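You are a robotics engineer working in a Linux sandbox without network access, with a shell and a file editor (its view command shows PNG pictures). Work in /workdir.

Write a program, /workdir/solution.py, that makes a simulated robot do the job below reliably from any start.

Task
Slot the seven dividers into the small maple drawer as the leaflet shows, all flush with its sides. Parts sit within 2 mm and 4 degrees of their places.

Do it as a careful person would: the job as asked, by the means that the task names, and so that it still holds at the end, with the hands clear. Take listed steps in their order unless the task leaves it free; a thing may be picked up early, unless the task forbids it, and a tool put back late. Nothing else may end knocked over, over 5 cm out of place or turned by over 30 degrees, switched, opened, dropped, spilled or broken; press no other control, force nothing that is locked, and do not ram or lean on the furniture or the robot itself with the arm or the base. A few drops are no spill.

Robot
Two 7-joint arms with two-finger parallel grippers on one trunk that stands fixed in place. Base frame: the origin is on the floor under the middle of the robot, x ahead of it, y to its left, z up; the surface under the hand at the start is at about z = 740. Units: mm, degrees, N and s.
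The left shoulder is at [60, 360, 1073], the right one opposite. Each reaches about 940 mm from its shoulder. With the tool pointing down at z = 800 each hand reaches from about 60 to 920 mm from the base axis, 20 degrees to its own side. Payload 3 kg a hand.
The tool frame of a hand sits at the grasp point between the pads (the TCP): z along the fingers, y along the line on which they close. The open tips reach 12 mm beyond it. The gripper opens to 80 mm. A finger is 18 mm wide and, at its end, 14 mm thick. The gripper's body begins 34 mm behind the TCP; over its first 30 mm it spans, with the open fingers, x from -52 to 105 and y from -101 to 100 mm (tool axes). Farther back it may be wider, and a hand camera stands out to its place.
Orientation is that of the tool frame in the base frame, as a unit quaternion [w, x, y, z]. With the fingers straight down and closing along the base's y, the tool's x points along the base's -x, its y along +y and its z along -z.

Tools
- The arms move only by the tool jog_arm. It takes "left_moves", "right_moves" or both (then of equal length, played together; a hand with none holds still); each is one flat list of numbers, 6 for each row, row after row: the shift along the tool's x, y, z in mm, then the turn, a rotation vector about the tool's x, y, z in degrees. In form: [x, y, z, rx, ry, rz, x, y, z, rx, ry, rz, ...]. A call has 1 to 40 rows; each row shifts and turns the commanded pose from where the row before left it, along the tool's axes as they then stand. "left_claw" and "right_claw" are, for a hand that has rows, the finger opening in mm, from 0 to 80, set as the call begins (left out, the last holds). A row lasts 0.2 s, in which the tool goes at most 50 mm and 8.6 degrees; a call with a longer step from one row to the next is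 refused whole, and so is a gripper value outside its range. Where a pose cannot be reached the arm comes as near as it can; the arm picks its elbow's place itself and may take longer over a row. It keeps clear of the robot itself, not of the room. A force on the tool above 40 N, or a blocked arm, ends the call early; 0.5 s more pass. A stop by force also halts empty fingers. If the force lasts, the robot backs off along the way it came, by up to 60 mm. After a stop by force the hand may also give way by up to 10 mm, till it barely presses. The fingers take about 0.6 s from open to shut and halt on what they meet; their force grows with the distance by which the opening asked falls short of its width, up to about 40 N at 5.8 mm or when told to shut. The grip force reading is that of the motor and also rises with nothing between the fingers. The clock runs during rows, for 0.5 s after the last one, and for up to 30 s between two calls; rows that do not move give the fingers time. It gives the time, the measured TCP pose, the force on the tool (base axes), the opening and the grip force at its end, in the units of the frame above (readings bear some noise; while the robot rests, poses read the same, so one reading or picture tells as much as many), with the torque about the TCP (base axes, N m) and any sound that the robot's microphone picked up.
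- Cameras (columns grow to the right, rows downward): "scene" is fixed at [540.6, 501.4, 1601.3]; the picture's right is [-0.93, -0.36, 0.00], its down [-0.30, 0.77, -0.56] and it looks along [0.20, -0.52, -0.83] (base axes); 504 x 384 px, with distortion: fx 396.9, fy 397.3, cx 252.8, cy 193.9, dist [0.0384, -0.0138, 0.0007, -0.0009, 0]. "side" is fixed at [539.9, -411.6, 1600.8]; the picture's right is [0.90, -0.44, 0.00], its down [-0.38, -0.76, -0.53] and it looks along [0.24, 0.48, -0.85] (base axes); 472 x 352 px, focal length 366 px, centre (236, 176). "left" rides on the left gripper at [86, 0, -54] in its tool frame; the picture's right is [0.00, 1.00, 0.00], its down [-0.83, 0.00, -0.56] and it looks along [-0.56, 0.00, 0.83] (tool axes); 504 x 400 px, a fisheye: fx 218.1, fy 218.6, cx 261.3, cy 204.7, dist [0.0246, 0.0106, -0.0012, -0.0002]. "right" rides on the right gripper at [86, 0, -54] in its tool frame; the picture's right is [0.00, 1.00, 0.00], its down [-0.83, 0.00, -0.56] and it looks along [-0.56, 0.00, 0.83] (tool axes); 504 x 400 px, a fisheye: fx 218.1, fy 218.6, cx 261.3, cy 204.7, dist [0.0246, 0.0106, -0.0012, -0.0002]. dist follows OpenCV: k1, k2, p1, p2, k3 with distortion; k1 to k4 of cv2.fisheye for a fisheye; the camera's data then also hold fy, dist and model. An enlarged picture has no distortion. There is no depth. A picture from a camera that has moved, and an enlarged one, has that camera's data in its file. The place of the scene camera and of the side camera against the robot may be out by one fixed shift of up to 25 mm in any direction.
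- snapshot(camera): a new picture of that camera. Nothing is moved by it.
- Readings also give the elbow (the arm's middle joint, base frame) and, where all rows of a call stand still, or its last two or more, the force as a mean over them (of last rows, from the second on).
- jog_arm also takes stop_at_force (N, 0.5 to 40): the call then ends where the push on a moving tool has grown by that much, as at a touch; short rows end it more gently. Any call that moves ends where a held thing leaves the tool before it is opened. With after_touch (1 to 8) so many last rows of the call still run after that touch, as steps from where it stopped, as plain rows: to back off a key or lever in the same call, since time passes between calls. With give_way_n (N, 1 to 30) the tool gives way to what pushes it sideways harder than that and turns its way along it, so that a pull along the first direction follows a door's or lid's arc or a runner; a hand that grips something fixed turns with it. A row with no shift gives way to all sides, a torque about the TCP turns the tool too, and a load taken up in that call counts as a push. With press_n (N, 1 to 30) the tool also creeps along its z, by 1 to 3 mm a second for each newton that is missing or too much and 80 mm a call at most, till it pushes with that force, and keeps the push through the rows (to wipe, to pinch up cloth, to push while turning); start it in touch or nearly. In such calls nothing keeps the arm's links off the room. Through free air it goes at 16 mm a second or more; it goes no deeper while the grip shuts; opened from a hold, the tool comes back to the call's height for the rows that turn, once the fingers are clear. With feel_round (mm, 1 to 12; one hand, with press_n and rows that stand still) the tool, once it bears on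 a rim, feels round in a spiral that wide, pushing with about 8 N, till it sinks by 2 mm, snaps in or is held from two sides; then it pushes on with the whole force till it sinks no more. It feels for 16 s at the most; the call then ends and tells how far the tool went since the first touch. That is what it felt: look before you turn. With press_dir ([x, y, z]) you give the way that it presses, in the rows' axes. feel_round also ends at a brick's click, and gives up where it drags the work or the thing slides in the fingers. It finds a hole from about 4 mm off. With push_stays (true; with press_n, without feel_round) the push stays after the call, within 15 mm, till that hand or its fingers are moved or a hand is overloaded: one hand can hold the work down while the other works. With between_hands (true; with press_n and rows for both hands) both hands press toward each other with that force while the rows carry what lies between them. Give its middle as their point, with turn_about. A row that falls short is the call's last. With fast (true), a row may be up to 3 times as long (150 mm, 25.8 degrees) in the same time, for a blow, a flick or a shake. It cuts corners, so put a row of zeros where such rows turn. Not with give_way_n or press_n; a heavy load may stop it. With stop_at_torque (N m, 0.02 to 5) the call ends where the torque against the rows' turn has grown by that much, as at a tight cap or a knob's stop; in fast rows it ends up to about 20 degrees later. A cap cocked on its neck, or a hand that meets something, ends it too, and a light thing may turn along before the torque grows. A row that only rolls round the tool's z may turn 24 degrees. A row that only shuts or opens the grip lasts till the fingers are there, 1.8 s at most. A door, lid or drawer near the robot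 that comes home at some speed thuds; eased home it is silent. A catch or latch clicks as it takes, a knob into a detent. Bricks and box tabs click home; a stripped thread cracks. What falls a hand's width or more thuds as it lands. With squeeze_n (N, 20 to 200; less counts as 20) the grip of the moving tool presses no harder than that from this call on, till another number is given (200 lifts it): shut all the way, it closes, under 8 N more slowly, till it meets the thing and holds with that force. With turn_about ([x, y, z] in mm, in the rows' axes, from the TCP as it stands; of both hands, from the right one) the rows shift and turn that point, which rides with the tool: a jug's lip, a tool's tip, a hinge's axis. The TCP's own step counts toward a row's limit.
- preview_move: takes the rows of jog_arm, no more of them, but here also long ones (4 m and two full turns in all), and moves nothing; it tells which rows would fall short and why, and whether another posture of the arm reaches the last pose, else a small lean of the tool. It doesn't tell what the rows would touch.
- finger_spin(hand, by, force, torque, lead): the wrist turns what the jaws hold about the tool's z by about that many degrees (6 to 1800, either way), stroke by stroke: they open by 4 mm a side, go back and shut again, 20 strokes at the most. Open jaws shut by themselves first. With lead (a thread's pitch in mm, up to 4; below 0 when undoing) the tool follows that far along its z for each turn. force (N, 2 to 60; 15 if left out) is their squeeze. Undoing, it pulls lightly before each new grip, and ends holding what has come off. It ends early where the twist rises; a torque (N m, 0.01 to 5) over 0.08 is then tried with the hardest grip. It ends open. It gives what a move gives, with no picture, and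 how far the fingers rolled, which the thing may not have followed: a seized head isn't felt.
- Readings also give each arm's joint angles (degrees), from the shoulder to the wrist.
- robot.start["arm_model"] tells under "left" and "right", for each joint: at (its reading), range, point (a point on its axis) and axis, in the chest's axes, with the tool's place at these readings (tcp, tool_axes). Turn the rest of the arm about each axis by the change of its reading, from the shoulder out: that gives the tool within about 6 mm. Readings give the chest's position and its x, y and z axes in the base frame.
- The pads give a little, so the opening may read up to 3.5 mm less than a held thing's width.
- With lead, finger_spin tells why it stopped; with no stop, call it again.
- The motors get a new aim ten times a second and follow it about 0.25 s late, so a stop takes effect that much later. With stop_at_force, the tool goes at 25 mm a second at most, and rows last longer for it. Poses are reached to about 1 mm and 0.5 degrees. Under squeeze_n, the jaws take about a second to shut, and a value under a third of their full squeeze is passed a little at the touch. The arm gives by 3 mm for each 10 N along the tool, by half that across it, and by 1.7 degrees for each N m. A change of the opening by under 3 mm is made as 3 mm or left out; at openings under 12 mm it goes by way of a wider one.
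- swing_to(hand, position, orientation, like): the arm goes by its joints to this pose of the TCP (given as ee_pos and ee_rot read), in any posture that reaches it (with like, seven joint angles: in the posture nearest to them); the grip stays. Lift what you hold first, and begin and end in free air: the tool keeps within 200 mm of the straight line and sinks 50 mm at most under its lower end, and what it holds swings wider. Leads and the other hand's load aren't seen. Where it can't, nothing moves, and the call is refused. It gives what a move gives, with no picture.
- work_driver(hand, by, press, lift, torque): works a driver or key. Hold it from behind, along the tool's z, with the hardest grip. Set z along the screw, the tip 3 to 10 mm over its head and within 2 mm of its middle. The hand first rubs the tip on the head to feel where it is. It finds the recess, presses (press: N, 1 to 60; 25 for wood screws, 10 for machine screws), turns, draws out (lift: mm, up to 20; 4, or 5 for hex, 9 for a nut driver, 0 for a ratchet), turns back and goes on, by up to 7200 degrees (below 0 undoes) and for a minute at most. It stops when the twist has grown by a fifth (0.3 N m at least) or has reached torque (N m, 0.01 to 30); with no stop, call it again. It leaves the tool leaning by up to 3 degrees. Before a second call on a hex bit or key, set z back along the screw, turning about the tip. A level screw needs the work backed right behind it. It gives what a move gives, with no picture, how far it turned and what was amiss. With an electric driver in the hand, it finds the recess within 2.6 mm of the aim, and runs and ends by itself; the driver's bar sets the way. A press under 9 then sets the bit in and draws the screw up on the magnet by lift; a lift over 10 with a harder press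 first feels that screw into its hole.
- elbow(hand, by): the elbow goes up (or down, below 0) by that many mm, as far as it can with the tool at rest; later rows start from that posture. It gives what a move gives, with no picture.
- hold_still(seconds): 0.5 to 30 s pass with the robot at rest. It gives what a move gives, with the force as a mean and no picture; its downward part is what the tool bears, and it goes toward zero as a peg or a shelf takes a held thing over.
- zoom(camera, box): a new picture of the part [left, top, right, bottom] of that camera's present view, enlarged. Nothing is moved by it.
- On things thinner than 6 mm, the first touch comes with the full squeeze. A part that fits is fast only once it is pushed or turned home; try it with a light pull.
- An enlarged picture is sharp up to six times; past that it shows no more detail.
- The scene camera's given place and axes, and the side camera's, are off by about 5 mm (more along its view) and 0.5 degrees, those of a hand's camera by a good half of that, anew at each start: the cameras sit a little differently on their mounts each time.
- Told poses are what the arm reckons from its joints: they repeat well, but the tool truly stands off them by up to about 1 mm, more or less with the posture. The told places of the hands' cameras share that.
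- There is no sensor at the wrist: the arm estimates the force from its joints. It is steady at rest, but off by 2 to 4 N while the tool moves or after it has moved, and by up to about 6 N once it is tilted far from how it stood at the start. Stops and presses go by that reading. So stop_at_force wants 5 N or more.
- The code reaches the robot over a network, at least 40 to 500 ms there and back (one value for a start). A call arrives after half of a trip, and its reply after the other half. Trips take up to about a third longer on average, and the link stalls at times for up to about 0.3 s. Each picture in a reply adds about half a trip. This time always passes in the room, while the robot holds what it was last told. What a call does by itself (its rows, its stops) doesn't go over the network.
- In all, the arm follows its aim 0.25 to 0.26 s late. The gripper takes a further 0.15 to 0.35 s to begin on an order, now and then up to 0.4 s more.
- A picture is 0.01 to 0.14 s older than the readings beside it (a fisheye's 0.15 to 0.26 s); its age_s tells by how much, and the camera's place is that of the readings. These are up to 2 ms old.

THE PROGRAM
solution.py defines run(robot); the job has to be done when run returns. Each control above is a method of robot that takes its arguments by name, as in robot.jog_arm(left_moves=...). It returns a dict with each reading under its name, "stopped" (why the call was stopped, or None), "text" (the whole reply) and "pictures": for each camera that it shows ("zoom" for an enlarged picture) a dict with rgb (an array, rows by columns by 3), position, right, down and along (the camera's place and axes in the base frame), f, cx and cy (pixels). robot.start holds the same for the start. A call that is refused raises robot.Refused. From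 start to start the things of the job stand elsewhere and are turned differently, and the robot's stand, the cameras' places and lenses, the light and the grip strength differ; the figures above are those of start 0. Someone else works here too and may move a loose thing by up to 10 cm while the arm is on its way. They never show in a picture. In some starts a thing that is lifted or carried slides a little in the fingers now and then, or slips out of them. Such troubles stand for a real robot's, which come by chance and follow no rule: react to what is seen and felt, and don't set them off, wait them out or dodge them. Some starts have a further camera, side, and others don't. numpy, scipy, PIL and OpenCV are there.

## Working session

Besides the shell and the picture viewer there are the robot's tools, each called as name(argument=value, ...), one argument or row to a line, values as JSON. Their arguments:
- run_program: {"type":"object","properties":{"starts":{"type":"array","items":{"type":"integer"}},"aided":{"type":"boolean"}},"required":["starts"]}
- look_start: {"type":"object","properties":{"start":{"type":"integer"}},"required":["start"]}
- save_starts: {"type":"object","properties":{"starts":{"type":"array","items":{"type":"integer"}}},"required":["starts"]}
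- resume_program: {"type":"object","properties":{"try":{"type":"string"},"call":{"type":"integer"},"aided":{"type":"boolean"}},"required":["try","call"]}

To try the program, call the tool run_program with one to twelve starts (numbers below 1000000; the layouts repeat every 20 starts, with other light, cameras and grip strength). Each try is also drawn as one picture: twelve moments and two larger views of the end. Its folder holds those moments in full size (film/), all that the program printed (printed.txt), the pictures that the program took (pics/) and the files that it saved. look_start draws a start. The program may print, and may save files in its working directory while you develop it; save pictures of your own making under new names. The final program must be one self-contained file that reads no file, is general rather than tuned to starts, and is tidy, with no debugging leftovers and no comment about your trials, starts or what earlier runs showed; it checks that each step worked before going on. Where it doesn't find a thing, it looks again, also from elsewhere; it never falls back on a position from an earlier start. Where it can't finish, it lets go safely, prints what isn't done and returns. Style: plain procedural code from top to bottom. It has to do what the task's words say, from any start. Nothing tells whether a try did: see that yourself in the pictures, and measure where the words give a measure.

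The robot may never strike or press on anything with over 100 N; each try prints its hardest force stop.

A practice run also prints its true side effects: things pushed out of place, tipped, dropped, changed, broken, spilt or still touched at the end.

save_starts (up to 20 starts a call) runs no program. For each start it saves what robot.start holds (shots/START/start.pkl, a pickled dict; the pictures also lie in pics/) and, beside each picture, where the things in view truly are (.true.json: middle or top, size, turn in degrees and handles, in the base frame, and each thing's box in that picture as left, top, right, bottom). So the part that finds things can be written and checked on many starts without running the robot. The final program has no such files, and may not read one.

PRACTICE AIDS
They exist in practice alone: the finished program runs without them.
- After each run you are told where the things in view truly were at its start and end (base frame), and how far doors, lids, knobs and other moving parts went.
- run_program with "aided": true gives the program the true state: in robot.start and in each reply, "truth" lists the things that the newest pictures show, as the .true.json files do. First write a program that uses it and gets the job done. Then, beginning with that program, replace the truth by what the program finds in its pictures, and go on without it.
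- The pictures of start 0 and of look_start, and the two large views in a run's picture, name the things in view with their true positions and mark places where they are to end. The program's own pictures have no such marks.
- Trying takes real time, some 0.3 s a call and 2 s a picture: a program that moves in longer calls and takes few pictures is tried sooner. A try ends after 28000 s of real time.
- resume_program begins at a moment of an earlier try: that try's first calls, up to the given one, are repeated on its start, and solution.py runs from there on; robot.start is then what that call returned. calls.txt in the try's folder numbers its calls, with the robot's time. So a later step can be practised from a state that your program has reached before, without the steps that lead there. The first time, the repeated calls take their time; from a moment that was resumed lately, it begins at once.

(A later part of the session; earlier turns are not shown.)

run_program(
  starts=[19],
  aided=true,
)

```text
start 19: the program ran to its end; ended at 683 s after 277 calls; force stops 4, the hardest at 48 N; side effects: none; picture: runs/006_start19/film.png
truly, at the start (base frame, mm): small maple drawer middle [603.0, -11.0, 782.0], turned -89.0 degrees; cross divider middle [571.0, 201.0, 773.0], turned -7.0 degrees; long divider middle [578.0, 256.0, 773.0], turned -7.0 degrees; long divider middle [595.0, -265.0, 773.0], turned 0.0 degrees; cross divider middle [595.0, -210.0, 773.0], turned 0.0 degrees; short divider middle [525.0, 318.0, 773.0], turned -7.0 degrees; short divider middle [535.0, -320.0, 773.0], turned 0.0 degrees; short divider middle [655.0, -320.0, 773.0], turned 0.0 degrees; left divider board middle [578.0, 256.0, 751.0], turned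 -97.0 degrees; right divider board middle [595.0, -265.0, 751.0], turned -90.0 degrees; drawer leaflet middle [873.0, 0.0, 873.0], turned -90.0 degrees
truly, at the end (base frame, mm): small maple drawer middle [447.0, -14.0, 787.0], turned -5.0 degrees; cross divider middle [450.0, 32.0, 808.0], turned 8.0 degrees; long divider middle [610.0, 61.0, 744.0], turned -8.0 degrees; long divider middle [646.0, -18.0, 811.0], turned 6.0 degrees; cross divider middle [586.0, -259.0, 773.0], turned -4.0 degrees; short divider middle [623.0, 70.0, 777.0], turned -88.0 degrees; short divider middle [518.0, -365.0, 773.0], turned -4.0 degrees; short divider middle [637.0, -373.0, 773.0], turned -4.0 degrees; right divider board middle [581.0, -314.0, 751.0], turned -94.0 degrees; left divider board middle [578.0, 256.0, 751.0], turned -97.0 degrees
 -1.02 90.65] F [-0.45  1.12  1.19] T [-0.14 -0.11  0.  ] w 0.0 g 16.1 stop None
left -0.38533953560272494
after x -0.19 y -0.72 -0.58 z -54.03 -54.14 roll -0.01 0.0 [625.29 -13.67 804.91  -0.13  -0.35   1.3 ]
===== right short
pre [ 0.01 -0.21 -0.17 -0.04  0.   -1.22] 0.29 [1.12 0.1  0.89 0.83 0.15 0.25]
expected in hand [-0.21 -1.22  5.61  0.14  0.17  0.62] 9.1 21.0
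obs t=615.9 pos [415.8 132.8 915.4] rot [ -9.78 -31.   -33.95] F [-2.13  0.08 -0.67] T [ 0.01 -0.07  0.07] w 23.5 g 0.0 stop None
free in hand [-3.84  0.63  6.59 -0.    1.02  0.08] 0.45 [1.34 0.06 0.46 0.05 0.75 0.17]
obs  in hand [-6.96  0.69  7.15 -3.42 -0.25  0.27] 0.4 [1.02 0.06 0.28 0.34 0.51 0.16] | x -6.45 y -2.45 -1.86 z 4.64 4.70 roll -3.49
  gaps x -6.45 y -2.45 -1.86 z 4.64 4.70 roll -3.49 drawer [625.16 -14.13 804.86  -0.09  -0.39   1.39] 0.13
  gaps x -0.05 y -0.14 -0.51 z 2.86 2.59 roll -0.01 drawer [625.1  -14.59 804.89  -0.1   -0.4    1.47] 0.13
  gaps x 0.45 y 0.09 0.25 z 2.05 1.90 roll 0.02 drawer [625.32 -14.28 805.18  -0.12  -0.39   1.49] 0.12
  gaps x 0.68 y -0.10 0.06 z 2.93 2.84 roll 0.07 drawer [625.07 -14.39 805.25  -0.16  -0.37   1.49] 0.12
start t=629.4 pos [720.  -12.7 856.3] rot [ 3.55 -0.46  0.92] F [-2.   3.1  0. ] T [-0.27 -0.22 -0.19] w 9.0 g 21.0 stop None
probe t=631.3 pos [719.9 -12.1 850.8] rot [ 3.44 -0.11  1.03] F [-0.44  1.96  1.62] T [-0.26  0.01 -0.09] w 9.0 g 20.7 stop None
sunk 2.613467901441936
go 52.4 t=637.7 pos [720.4  -9.2 802.8] rot [ 3.32 -0.11  1.15] F [-0.23  2.77  2.43] T [-0.58  0.01 -0.14] w 9.0 g 20.7 stop None
feel t=655.0 pos [723.2 -11.4 801.2] rot [ 3.44 -0.46  1.49] F [0.96 2.51 8.14] T [-0.37  0.34  0.08] w 8.8 g 20.9 stop None
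{'stopped': None, 't': 655.0, "right joints allow a turn about the tool's z of": [110.0, -260.0], 'the right tool went since the first touch': [2.4, -2.0, -1.0], 'stops so far': '4, the hardest at 48 N', 'pictures': {}}
go 2.8 t=657.5 pos [722.5 -11.9 801.1] rot [ 3.33 -0.46  2.18] F [-1.14  2.89  1.85] T [-0.41 -0.15 -0.28] w 9.0 g 21.0 stop None
feel t=674.9 pos [723.8 -11.1 797.1] rot [3.21 0.34 5.16] F [0.56 1.57 8.55] T [-0.51  0.3  -0.03] w 9.0 g 21.0 stop None
{'stopped': None, 't': 674.9, "right joints allow a turn about the tool's z of": [110.0, -250.0], 'the right tool went since the first touch': [0.9, 1.0, -3.9], 'stops so far': '4, the hardest at 48 N', 'pictures': {}}
left -1.313467901441868
after x 0.49 y -0.81 -0.73 z -54.13 -54.14 roll -0.17 0.23 [624.64 -13.54 804.93  -0.15  -0.38   1.45]
```

```bash
cd /workdir; cut -c1-260 runs/006_start19/printed.txt | sed 's/np.float64//g; s/array//g' | head -60
```

```text
[((0.75), 1118), ((0.88), 958), ((0.83), 1130), ((0.85), 1043), ((0.83), 1143)]
left fix [-2.98  2.13  7.1  -0.22 -0.22 -0.01] [-3.11  2.03  6.81 -0.29 -0.2   0.02] drawer [624.49 -10.17 803.74  -0.02  -0.02   1.33] 0.8227213662520884 [0.25 0.15 0.27 0.04 0.03 0.03]
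left [('board', ([579.38, 254.91, 800.42,  -6.35]), (0.36)), ('cross up', ([572.38, 200.82, 800.82,  -6.45]), (0.63)), ('long', ([578.36, 256.13, 801.18,  -6.78]), (0.81)), ('short', ([524.97, 317.94, 801.13,  
[((0.79), 1137), ((0.87), 974), ((0.85), 1135), ((0.89), 1072), ((0.82), 1159)]
right fix [ 0.56 -0.21 -0.5  -0.35 -0.13 -0.04] [ 0.26 -0.32 -0.52 -0.39 -0.05 -0.18] drawer [625.11  -9.71 802.45  -0.03  -0.02   1.58] 0.833729216152019 [0.25 0.25 0.22 0.05 0.01 0.04]
right [('board', ([ 595.99, -264.91,  799.96,    0.02]), (0.71)), ('cross down', ([ 595.61, -209.92,  800.04,    0.16]), (0.87)), ('long', ([ 596.04, -265.19,  799.89,   -0.03]), (0.83)), ('short', ([ 535.76, -
===== left cross up
pre [-0.52  0.2   0.64  0.75  0.03 -0.32] 0.87 [0.27 0.04 0.31 0.17 0.14 0.03]
expected in hand [-0.4  -0.19  5.35  0.34  0.23  0.15] 8.8 20.8
obs t=77.8 pos [ 416.2 -156.2  910.9] rot [  9.79 -31.13  34.2 ] F [-0.66  1.91  1.1 ] T [-0.29 -0.27 -0.06] w 80.0 g 0.1 stop None
free in hand [-0.68 -0.46  5.58  0.   -0.25 -0.1 ] 0.91 [0.29 0.04 0.23 0.05 0.18 0.05]
obs  in hand [-0.79 -0.54  5.5   2.54  0.03 -0.13] 0.7 [0.11 0.04 0.08 0.29 0.05 0.04] | x -0.10 y 2.51 3.14 z 1.22 1.14 roll 2.43
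  gaps x -0.10 y 2.51 3.14 z 1.22 1.14 roll 2.43 drawer [624.59 -10.31 803.94  -0.06  -0.14   1.4 ] 0.86
  gaps x 0.09 y -0.64 0.16 z 1.91 3.17 roll -0.12 drawer [624.8   -9.99 803.86  -0.04  -0.1    1.38] 0.87
  gaps x -0.33 y 0.99 -0.30 z 3.10 1.64 roll 0.12 drawer [624.75  -9.9  803.72  -0.04  -0.1    1.37] 0.88
  gaps x 0.54 y -0.69 0.07 z 1.46 2.73 roll -0.18 drawer [624.82 -10.42 803.89  -0.04  -0.12   1.35] 0.87
start t=90.2 pos [675.5  -9.3 855.7] rot [ -2.41   1.65 -88.28] F [0.  0.1 0.3] T [0.   0.08 0.06] w 8.8 g 21.0 stop None
probe t=92.2 pos [675.8  -9.2 852.7] rot [ -2.28   1.78 -88.28] F [-0.74  0.48  4.33] T [0.12 0.12 0.07] w 8.8 g 20.7 stop None
sunk 0.9046496913972852
feel t=96.7 pos [676.1 -12.2 836.2] rot [  0.38   2.03 -88.21] F [-0.66 -0.54  5.62] T [0.05 0.16 0.08] w 8.8 g 20.7 stop stopped in row 3 (left hand): it sank and bears again, or is held from two sides; the commanded pose is now the measured one
t: 96.7 {}
go 37.6 t=99.8 pos [676.2 -11.6 828.7] rot [  0.25   1.9  -88.21] F [ 0.9  -0.38  0.42] T [ 0.12  0.22 -0.01] w 8.9 g 21.0 stop None
feel t=102.8 pos [675.9 -10.7 823.6] rot [  0.25   1.9  -88.53] F [-0.58  1.3   6.22] T [0.07 0.14 0.15] w 8.9 g 20.9 stop stopped in row 3 (left hand): it sank and bears again, or is held from two sides; the commanded pose is now the measured one
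{'stopped': 'stopped in row 3 (left hand): it sank and bears again, or is held from two sides; the commanded pose is now the measured one', 't': 102.8, "left joints allow a turn about the tool's z of": [170.0, -190.0], 'the left tool went since the first touch
go 25.0 t=105.4 pos [676.3 -11.  823.5] rot [  0.25   1.9  -88.53] F [ 0.91 -0.3  -0.55] T [0.03 0.16 0.12] w 8.9 g 21.0 stop None
feel t=122.8 pos [675.   -9.8 822.1] rot [  0.25   1.78 -88.53] F [-0.29 -0.16  6.95] T [-0.16  0.12 -0.26] w 8.9 g 20.9 stop None
{'stopped': None, 't': 122.8, "left joints allow a turn about the tool's z of": [170.0, -190.0], 'the left tool went since the first touch': [-1.3, 1.1, -1.7], 'pictures': {}}
go 23.5 t=125.5 pos [674.5  -8.1 822.5] rot [  0.25   1.9  -88.86] F [-0.05  1.13  0.14] T [-0.1  -0.04 -0.13] w 8.9 g 20.9 stop None
feel t=142.6 pos [672.5  -8.1 819.9] rot [  0.38   1.77 -87.56] F [-0.24 -0.82  7.06] T [ 0.2  -0.12  0.  ] w 8.9 g 21.6 stop None
{'stopped': None, 't': 142.6, "left joints allow a turn about the tool's z of": [180.0, -190.0], 'the left tool went since the first touch': [-2.5, 0.1, -2.3], 'pictures': {}}
go 21.3 t=145.3 pos [672.5  -7.9 819.8] rot [  0.51   1.52 -87.24] F [-2.25 -1.01  0.33] T [ 0.11 -0.2  -0.08] w 8.9 g 20.7 stop None
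feel t=162.6 pos [672.6  -9.5 817.4] rot [  0.63   0.89 -88.05] F [-0.41  0.08  6.57] T [ 0.01 -0.05 -0.09] w 8.8 g 20.8 stop None
{'stopped': None, 't': 162.6, "left joints allow a turn about the tool's z of": [180.0, -190.0], 'the left tool went since the first touch': [-0.5, -1.3, -2.5], 'pictures': {}}
left 18.79535030860268
after x -0.27 y 0.18 0.56 z -56.12 -57.03 roll 0.02 0.08 [624.31 -10.49 805.39  -0.28  -0.15   1.35]
===== left long
pre [-0.59 -0.05  0.96 -0.19 -0.04 -0.01] 0.96 [0.15 0.04 0.35 0.24 0.12 0.03]
expected in hand [ 0.02 -0.62  5.93 -0.61 -0.13 -0.26] 8.8 21.2
obs t=189.5 pos [ 414.8 -156.8  915.2] rot [  9.66 -30.99  34.17] F [0.55 2.36 1.18] T [-0.29 -0.11  0.06] w 80.0 g 0.1 stop None
free in hand [-0.53 -0.    5.08  0.01 -1.33 -0.39] 0.21 [0.5  0.09 0.8  0.05 0.82 0.07]
obs  in hand [ 0.36  0.18  3.91  0.74 -1.85 -0.85] 0.24 [0.2  0.07 0.27 0.13 0.14 0.04] | x 6.18 y 3.50 2.45 z 2.05 11.34 roll 0.88
  gaps x 6.18 y 3.50 2.45 z 2.05 11.34 roll 0.88 drawer [624.36 -10.53 805.13  -0.23  -0.08   1.5 ] 0.08
  gaps x 0.20 y -0.19 -1.12 z 3.44 3.01 roll 0.15 drawer [624.28 -10.7  805.36  -0.23  -0.1    1.61] 0.11
  gaps x 0.19 y -1.07 -0.59 z 2.82 1.64 roll -0.18 drawer [624.22 -10.8  805.48  -0.23  -0.09   1.73] 0.1
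  gaps x -1.51 y -0.26 -1.39 z 1.47 1.70 roll 0.04 drawer [624.36 -10.84 805.39  -0.25  -0.13   1.65] 0.09
start t=201.8 pos [621.1  33.4 856.8] rot [-1.03  1.72  2.41] F [2.2 4.5 5.5] T [0.17 0.2  0.39] w 10.4 g 21.5 stop None
probe t=203.8 pos [621.6  33.8 853.7] rot [-0.92  1.72  2.41] F [3.45 5.24 6.69] T [0.26 0.22 0.48] w 10.6 g 20.7 stop None
sunk 1.5170355453175866
feel t=220.7 pos [622.7  35.7 848.6] rot [-1.49  1.49 -2.63] F [0.9  2.7  6.08] T [ 0.23 -0.13  0.36] w 9.6 g 21.0 stop None
t: 220.7 {}
go 48.4 t=223.3 pos [622.7  36.3 848.4] rot [-1.49  1.26 -1.83] F [1.61 4.26 0.04] T [0.13 0.   0.28] w 9.3 g 21.4 stop None
feel t=240.4 pos [625.2  35.7 847.4] rot [-1.37  1.37  0.46] F [-0.14  3.26  6.55] T [0.18 0.06 0.2 ] w 9.0 g 20.4 stop None
{'stopped': None, 't': 240.4, "left joints allow a turn about the tool's z of": [270.0, -120.0], 'the left tool went since the first touch': [2.5, -0.4, -1.2], 'pictures': {}}
go 47.2 t=242.9 pos [623.3  36.3 847.1] rot [-1.49  1.49  0.11] F [-0.41  3.36 -0.77] T [ 0.2  -0.07  0.17] w 9.0 g 21.0 stop None
feel t=260.3 pos [624.8  34.3 845.7] rot [-1.6   1.37  0.57] F [-0.36  1.93  6.56] T [0.06 0.27 0.13] w 9.0 g 21.2 stop None
{'stopped': None, 't': 260.3, "left joints allow a turn about the tool's z of": [270.0, -120.0], 'the left tool went since the first touch': [0.6, -1.7, -1.3], 'pictures': {}}
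go 45.5 t=262.8 pos [623.   34.3 845.8] rot [-1.6   1.37  1.03] F [ 0.03  1.05 -0.77] T [0.01 0.11 0.01] w 9.0 g 21.6 stop None
feel t=280.1 pos [623.   33.4 844.6] rot [-1.72  1.49  5.04] F [-0.44  1.79  6.54] T [ 0.25  0.03 -0.06] w 9.0 g 21.5 stop None
{'stopped': None, 't': 280.1, "left joints allow a turn about the tool's z of": [270.0, -110.0], 'the left tool went since the first touch': [-0.4, -1.0, -1.2], 'pictures': {}}
go 44.4 t=282.7 pos [620.8  33.2 844.5] rot [-1.49  1.6   4.36] F [-0.1   2.77 -0.03] T [ 0.23 -0.02 -0.04] w 9.0 g 20.6 stop None
```

```bash
cd /workdir; ls; ls src runs; cat src/a_geometry.py src/b_vision.py
```

```text
fitdiv.py
fitgeo.py
geo.py
lib0.py
mont.py
off.py
pics
reach.py
runs
shots
solution.py
src
start0
t_cal.py
t_detect.py
tmp
truth.py
vm.py
runs:
002_start16
003_start16
004_start16
005_start19
006_start19

src:
a_geometry.py
b_vision.py
c_motion.py
d_find.py
dev.py
x1.py
x2.py
import itertools

import cv2
import numpy as np
from scipy.optimize import least_squares
from scipy.spatial.transform import Rotation

HANDS = ("left", "right")
HEIGHT = 55.0
LONG_Y, CROSS_X = 45.0, 51.0
HALF_LENGTH = {"cross up": 117.5, "cross down": 117.5, "long": 123.5, "short": 35.25}
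RIM_OVER_TABLE, RACK_OVER_TABLE = 64.0, 61.0


# ---------------------------------------------------------------- frames

def frame(shift=(0, 0, 0), turn=(0, 0, 0)):
    pose = np.eye(4)
    pose[:3, :3] = Rotation.from_rotvec(turn, degrees=True).as_matrix()
    pose[:3, 3] = shift
    return pose


def level(shift, yaw=0.0):
    return frame(shift, (0, 0, yaw))


def twist(pose):
    return np.r_[pose[:3, 3], Rotation.from_matrix(pose[:3, :3]).as_rotvec(degrees=True)]


def inverse(pose):
    return np.linalg.inv(pose)


def carry(pose, points):
    return np.asarray(points, float) @ pose[:3, :3].T + pose[:3, 3]


def heading(pose):
    return float(np.degrees(np.arctan2(pose[1, 0], pose[0, 0])))


def wrap(angle):
    return (angle + 180.0) % 360.0 - 180.0


DOWN = frame(turn=(0, 180, 0))


# ---------------------------------------------------------------- shapes

def solid(add, cut=()):
    """A shape made of boxes less boxes: points along its edges, their directions, and its boxes."""
    add, cut = (np.array(b, float).reshape(-1, 3, 2) for b in (add, cut))
    grid = [np.unique(np.concatenate([add, cut])[:, k]) for k in range(3)]
    cells = np.stack(np.meshgrid(*[(g[1:] + g[:-1]) / 2 for g in grid], indexing="ij"), -1)[..., None, :]
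    inside = [((cells > b[:, :, 0]) & (cells < b[:, :, 1])).all(-1).any(-1) for b in (add, cut)]
    full = inside[0] & ~inside[1]
    points, ways, convex = [], [], []
    for k in range(3):
        a, b = (k + 1) % 3, (k + 2) % 3
        q = np.pad(full, 1).transpose(a, b, k).astype(int)
        four = q[1:, 1:], q[:-1, 1:], q[1:, :-1], q[:-1, :-1]
        crease = sum(c << n for n, c in enumerate(four)) * (sum(four) % 2)
        for i, j in zip(*np.nonzero(crease.any(-1))):
            breaks = np.nonzero(np.diff(crease[i, j]))[0]
            for first, last in zip(breaks[:-1], breaks[1:]):
                length = grid[k][last] - grid[k][first]
                if crease[i, j, first + 1] and length > 3.5:
                    count = max(1, int(length / (2.6 if length < 20 else 5.0)))
                    along = np.zeros((count, 3))
                    along[:, a], along[:, b] = grid[a][i], grid[b][j]
                    along[:, k] = np.linspace(grid[k][first], grid[k][last], count + 2)[1:-1]
                    points += list(along)
                    ways += [np.eye(3)[k]] * count
                    convex += [sum(four)[i, j, first + 1] == 1] * count
    boxes = []
    for corner in np.argwhere(full):
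        if full[tuple(corner)]:
            span = [slice(c, c + 1) for c in corner]
            for k in (2, 1, 0):
                while span[k].stop < full.shape[k]:
                    wider = span[:k] + [slice(span[k].start, span[k].stop + 1)] + span[k + 1:]
                    if not full[tuple(wider)].all():
                        break
                    span = wider
            full[tuple(span)] = False
            boxes.append([[g[s.start], g[s.stop]] for g, s in zip(grid, span)])
    return {"points": np.array(points), "ways": np.array(ways), "convex": np.array(convex), "boxes": np.array(boxes)}


def drawer_shape():
    """Origin in the middle of the rim, x toward the back."""
    deep, gap = [-HEIGHT, 0], 4.85
    add = [[[-132, 132], [-126, 126], [-RIM_OVER_TABLE, 0]],
           [[-151.3, -132], [-139.3, 139.3], [-RIM_OVER_TABLE, 18.2]],
           [[-175, -136], [-40, 40], [18.2, 20]]]
    cut = [[[-120, 120], [-114, 114], deep], [[0, 124], [-gap, gap], deep]]
    cut += [[[x - gap, x + gap], [-118, 118], deep] for x in (-CROSS_X, 0, CROSS_X)]
    cut += [[[-124, 124], [y - gap, y + gap], deep] for y in (-LONG_Y, LONG_Y)]
    return solid(add, cut)


def divider_shape(kind):
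    """Origin in the middle of the top edge, x along it; a long one has its upper slot toward -x."""
    half, deep, gap = HALF_LENGTH[kind], [-HEIGHT, 0], 4.85
    upper, lower = [-28, 0], [-HEIGHT, 28 - HEIGHT]
    slots = {"cross up": [(-LONG_Y, upper), (LONG_Y, upper)], "cross down": [(-LONG_Y, lower), (LONG_Y, lower)],
             "long": [(-CROSS_X, upper), (CROSS_X, lower)], "short": []}[kind]
    cut = [[[x - gap, x + gap], [-4.5, 4.5], z] for x, z in slots]
    if slots:
        cut += [[[-gap, gap], y, deep] for y in ([-4.5, -1.5], [1.5, 4.5])]
    return solid([[[-half, half], [-4.5, 4.5], deep]], cut)


def gripper_boxes(opening, whole):
    h = opening / 2
    fingers = [[[-11, 11], [h, h + 17], [-13, 14]], [[-13, 13], [h + 1, h + 30], [-45, -10]]]
    mirrored = [[x, [-y[1], -y[0]], z] for x, y, z in fingers]
    body = [[[-30, 22], [-105, 105], [-110, -34]]]
    if whole:
        body += [[[60, 108], [-22, 22], [-90, -32]], [[-60, 108], [-60, 60], [-320, -70]]]
    return np.array(fingers + mirrored + body, float)


SHAPES = {kind: divider_shape(kind) for kind in HALF_LENGTH}
SHAPES["drawer"] = drawer_shape()
SHAPES["board"] = solid([[[-137.5, 137.5], [-82.5, 82.5], [-RACK_OVER_TABLE, 22 - RACK_OVER_TABLE]]])
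RACKS = {"left": [("cross up", 0, -55), ("long", 0, 0), ("short", -60, 55)],
         "right": [("cross down", 0, 55), ("long", 0, 0), ("short", -60, -55), ("short", 60, -55)]}


# ---------------------------------------------------------------- seeing

def camera_pose(picture):
    pose = np.eye(4)
    pose[:3, :3] = Rotation.from_matrix(np.c_[picture["right"], picture["down"], picture["along"]]).as_matrix()
    pose[:3, 3] = picture["position"]
    return pose


def project(picture, points):
    """Pixels of points given in the camera's axes."""
    x, y, z = points[..., 0], points[..., 1], points[..., 2]
    if picture.get("model") == "fisheye":
        k, r = picture["dist"], np.hypot(x, y) + 1e-9
        angle = np.arctan2(r, z)
        scale = angle * np.polyval([k[3], k[2], k[1], k[0], 1], angle ** 2) / r
        scale = np.where(angle < 1.08, scale, 1e3)
    else:
        scale = 1 / np.maximum(z, 1e-3)
    return np.stack([picture["cx"] + picture["f"] * x * scale,
                     picture["cy"] + picture.get("fy", picture["f"]) * y * scale], -1)


def hidden(points, eye, boxes):
    ray = eye - points
    ray = np.where(abs(ray) < 1e-9, 1e-9, ray)[:, None]
    a = (boxes[None, :, :, 0] + 0.1 - points[:, None]) / ray
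    b = (boxes[None, :, :, 1] - 0.1 - points[:, None]) / ray
    enter, leave = np.minimum(a, b).max(-1), np.maximum(a, b).min(-1)
    return ((leave > np.maximum(enter, 0)) & (enter < 1)).any(-1)


def in_sight(view, points, things):
    """Which points (base frame) lie in the picture with nothing known before them."""
    pixels = project(view, carry(inverse(view["eye"]), points))
    rows, columns = view["rgb"].shape[:2]
    seen = (pixels > 5).all(1) & (pixels < [columns - 6, rows - 6]).all(1)
    screens = view["grippers"] + [(t["pose"], SHAPES[t["kind"]]["boxes"]) for t in things]
    for pose, boxes in screens:
        back = inverse(pose)
        seen[seen] = ~hidden(carry(back, points[seen]), carry(back, view["eye"][:3, 3]), boxes)
    return seen


def nearest_edges(view, pixels, normals, reach):
    """For each pixel the offset of the best edge along its normal, and that edge's contrast."""
    if "smooth" not in view:
        view["smooth"] = cv2.GaussianBlur(view["rgb"].astype(np.float32), (0, 0), 0.6)
    steps = np.arange(-np.ceil(reach.max()) - 1, np.ceil(reach.max()) + 1.1, 0.5)
    tangents = normals[:, ::-1] * [1, -1]
    spots = (pixels[:, None, None] + steps[:, None, None] * normals[:, None, None]
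             + np.arange(-2, 3)[:, None] * tangents[:, None, None]).astype(np.float32)
    flat = spots.reshape(len(pixels), -1, 2)
    profile = cv2.remap(view["smooth"], flat[..., 0], flat[..., 1], cv2.INTER_CUBIC).reshape(*spots.shape[:3], 3).mean(2)
    slope = np.linalg.norm(profile[:, 2:] - profile[:, :-2], axis=-1)
    steps, middle = steps[2:-2], slope[:, 1:-1]
    peak = (middle >= slope[:, 2:]) & (middle > slope[:, :-2]) & (abs(steps) <= reach[:, None])
    best = (np.sqrt(middle) * peak * np.exp(-0.5 * (steps / reach[:, None]) ** 2)).argmax(1)
    rows = np.arange(len(pixels))
    a, b, c = slope[rows, best], slope[rows, best + 1], slope[rows, best + 2]
    offset = steps[best] + np.clip(0.25 * (a - c) / np.minimum(a - 2 * b + c, -1e-6), -0.25, 0.25)
    return offset, peak[rows, best] * b / (profile[rows, best + 2].mean(-1) + 25)


def motion_jacobian(points):
    """How points move with a small shift (mm) and turn (degrees) of their frame."""
    turn = np.cross(np.eye(3)[None], points[:, None]).transpose(0, 2, 1) * np.pi / 180
    return np.concatenate([np.broadcast_to(np.eye(3), turn.shape), turn], -1)


def edge_equations(view, thing, chosen, reach_mm):
    """Offsets (px) from the thing's drawn edges to those in the picture, and how thing and camera change them."""
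    shape = SHAPES[thing["kind"]]
    points = shape["points"][chosen]
    into = inverse(view["eye"]) @ thing["pose"]
    local = carry(into, points)
    pixels = project(view, local)
    lens = np.stack([project(view, local + 0.01 * e) - pixels for e in np.eye(3)], -1) * 100
    tangents = np.einsum("nij,nj->ni", lens, shape["ways"][chosen] @ into[:3, :3].T)
    normals = tangents[:, ::-1] * [-1, 1] / (np.linalg.norm(tangents, axis=1, keepdims=True) + 1e-9)
    gain = np.einsum("ni,nij->nj", normals, lens)
    scale = np.linalg.norm(gain, axis=1)
    reach = np.clip(reach_mm * scale, 1.5, 25)
    offset, contrast = nearest_edges(view, pixels, normals, reach)
    by_thing = np.einsum("nj,njk->nk", gain @ into[:3, :3], motion_jacobian(points))
    by_camera = -np.einsum("nj,njk->nk", gain, motion_jacobian(local))
    noise = np.hypot(0.25, 0.12 * scale) * np.where(shape["convex"][chosen], 1, 2)
    width = np.maximum(1.5 * noise, reach / 3.5)
    weight = np.clip(contrast / 0.12, 0, 1) ** 2 / (1 + (offset / width) ** 2) ** 2 / noise ** 2
    found = (contrast > 0.045) & (abs(offset) < np.maximum(0.7, 0.5 * scale))
    return offset, weight, by_thing, by_camera, found


def fit(views, things, spreads, reaches, shifts=()):
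    """Move things until their edges lie on those in the views.

    spreads holds, for the first things, six standard deviations each; the others only block the sight.
    shifts holds pairs (views, spread) of cameras that may move together.
    Each moved thing gets "match", the share of its edges that were found, and "seen", their number.
    """
    count = len(spreads)
    spread = np.concatenate([np.array(s, float) for s in spreads] + [np.array(s, float) for _, s in shifts])
    total = np.zeros(len(spread))
    for step, reach_mm in enumerate(reaches):
        if step % 3 == 0:
            sights = [(view, n, np.nonzero(in_sight(view, carry(t["pose"], SHAPES[t["kind"]]["points"]), things))[0])
                      for view in views for n, t in enumerate(things[:count])]
        normal, pull = np.diag(spread ** -2), -total * spread ** -2
        tally = np.zeros((count, 2))
        for view, n, chosen in sights:
            if len(chosen):
                offset, weight, by_thing, by_camera, found = edge_equations(view, things[n], chosen, reach_mm)
                rows = np.zeros((len(chosen), len(spread)))
                rows[:, 6 * n:6 * n + 6] = by_thing
                for m, (group, _) in enumerate(shifts, count):
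                    if any(view is v for v in group):
                        rows[:, 6 * m:6 * m + 6] = by_camera
                normal += 0.25 * rows.T @ (rows * weight[:, None])
                pull += 0.25 * rows.T @ (offset * weight)
                tally[n] += found.sum(), len(found)
        change = np.linalg.solve(normal, pull)
        total += change
        moves = [frame(c[:3], c[3:]) for c in change.reshape(-1, 6)]
        for thing, move in zip(things[:count], moves):
            thing["pose"] = thing["pose"] @ move
        for (group, _), move in zip(shifts, moves[count:]):
            for view in group:
                view["eye"] = view["eye"] @ move
    doubt = np.sqrt(np.diag(np.linalg.inv(normal))).reshape(-1, 6)
    for thing, (found, seen), d in zip(things, tally, doubt):
        thing.update(match=found / max(seen, 1), seen=int(seen), doubt=d)
    return total.reshape(-1, 6)


def edge_map(views, middle, radius, z, cell):
    """The edges on a level plane as seen from above, each as a vector of twice its angle."""
    span = np.arange(-int(radius / cell), int(radius / cell) + 1) * cell
    spots = np.stack(np.meshgrid(middle[0] + span, middle[1] + span, [z], indexing="ij"), -1)[:, :, 0]
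    total, count = 0, 0
    for view in views:
        pixels = project(view, carry(inverse(view["eye"]), spots)).astype(np.float32)
        rows, columns = view["rgb"].shape[:2]
        valid = ((pixels > 3).all(-1) & (pixels < [columns - 4, rows - 4]).all(-1)).astype(np.uint8)
        valid = cv2.erode(valid, np.ones((5, 5), np.uint8))
        gray = np.log(cv2.GaussianBlur(view["rgb"].astype(np.float32).mean(2), (0, 0), 0.6) + 20)
        flat = cv2.remap(gray, pixels[..., 0], pixels[..., 1], cv2.INTER_LINEAR)
        gx, gy = cv2.Sobel(flat, cv2.CV_32F, 0, 1) / 8, cv2.Sobel(flat, cv2.CV_32F, 1, 0) / 8
        power = gx * gx + gy * gy + 0.05 ** 2
        total = total + np.dstack([gx * gx - gy * gy, 2 * gx * gy]) * (valid / power)[..., None]
        count = count + valid
    return (total / np.maximum(count, 1)[..., None]).astype(np.float32)


def candidates(views, layers, middle, radius, yaws, cell, how_many):
    """The best level poses of a pattern of edges. layers holds (z, points, directions) for each of its planes."""
    half = int(max(np.linalg.norm(points[:, :2], axis=1).max() for _, points, _ in layers) / cell) + 2
    maps = [edge_map(views, middle, (int(radius / cell) + half + 0.5) * cell, z, cell) for z, _, _ in layers]
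    found = []
    for yaw in yaws:
        turn, score = level((0, 0, 0), yaw), 0
        for edges, (_, points, ways) in zip(maps, layers):
            spots, ways = carry(turn, points)[:, :2] / cell + half, carry(turn, ways)
            doubled = np.c_[ways[:, 1] ** 2 - ways[:, 0] ** 2, -2 * ways[:, 0] * ways[:, 1]]
            pattern = np.zeros((2 * half + 1, 2 * half + 1, 2), np.float32)
            for corner in itertools.product((0, 1), repeat=2):
                near = np.floor(spots).astype(int) + corner
                np.add.at(pattern, tuple(near.T), doubled * (1 - abs(spots - near)).prod(1, keepdims=True))
            score = score + cv2.matchTemplate(edges, pattern, cv2.TM_CCORR)
        peaks = np.argwhere(score >= cv2.dilate(score, np.ones((5, 5), np.uint8)))
        for i, j in peaks[np.argsort(-score[tuple(peaks.T)])[:how_many]]:
            found.append((score[i, j], middle[0] + (i - len(score) // 2) * cell, middle[1] + (j - len(score) // 2) * cell, yaw))
    best = []
    for score, x, y, yaw in sorted(found, reverse=True):
        if len(best) < how_many and all(np.hypot(x - a, y - b) > 6 or abs(wrap(yaw - c)) > 5 for a, b, c in best):
            best.append((x, y, yaw))
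    return best


def layers_of(parts, z):
    """The level upper edges of parts, given as (kind, pose in a common frame that stands at height z)."""
    planes = {}
    for kind, pose in parts:
        shape = SHAPES[kind]
        for top in {"drawer": (0, 18.2), "board": (22 - RACK_OVER_TABLE,)}.get(kind, (0,)):
            on = (shape["points"][:, 2] == top) & (shape["ways"][:, 2] == 0)
            planes.setdefault(top, []).append((carry(pose, shape["points"][on]), shape["ways"][on] @ pose[:3, :3].T))
    return [(z + top, *(np.concatenate(a) for a in zip(*pieces))) for top, pieces in planes.items()]
```

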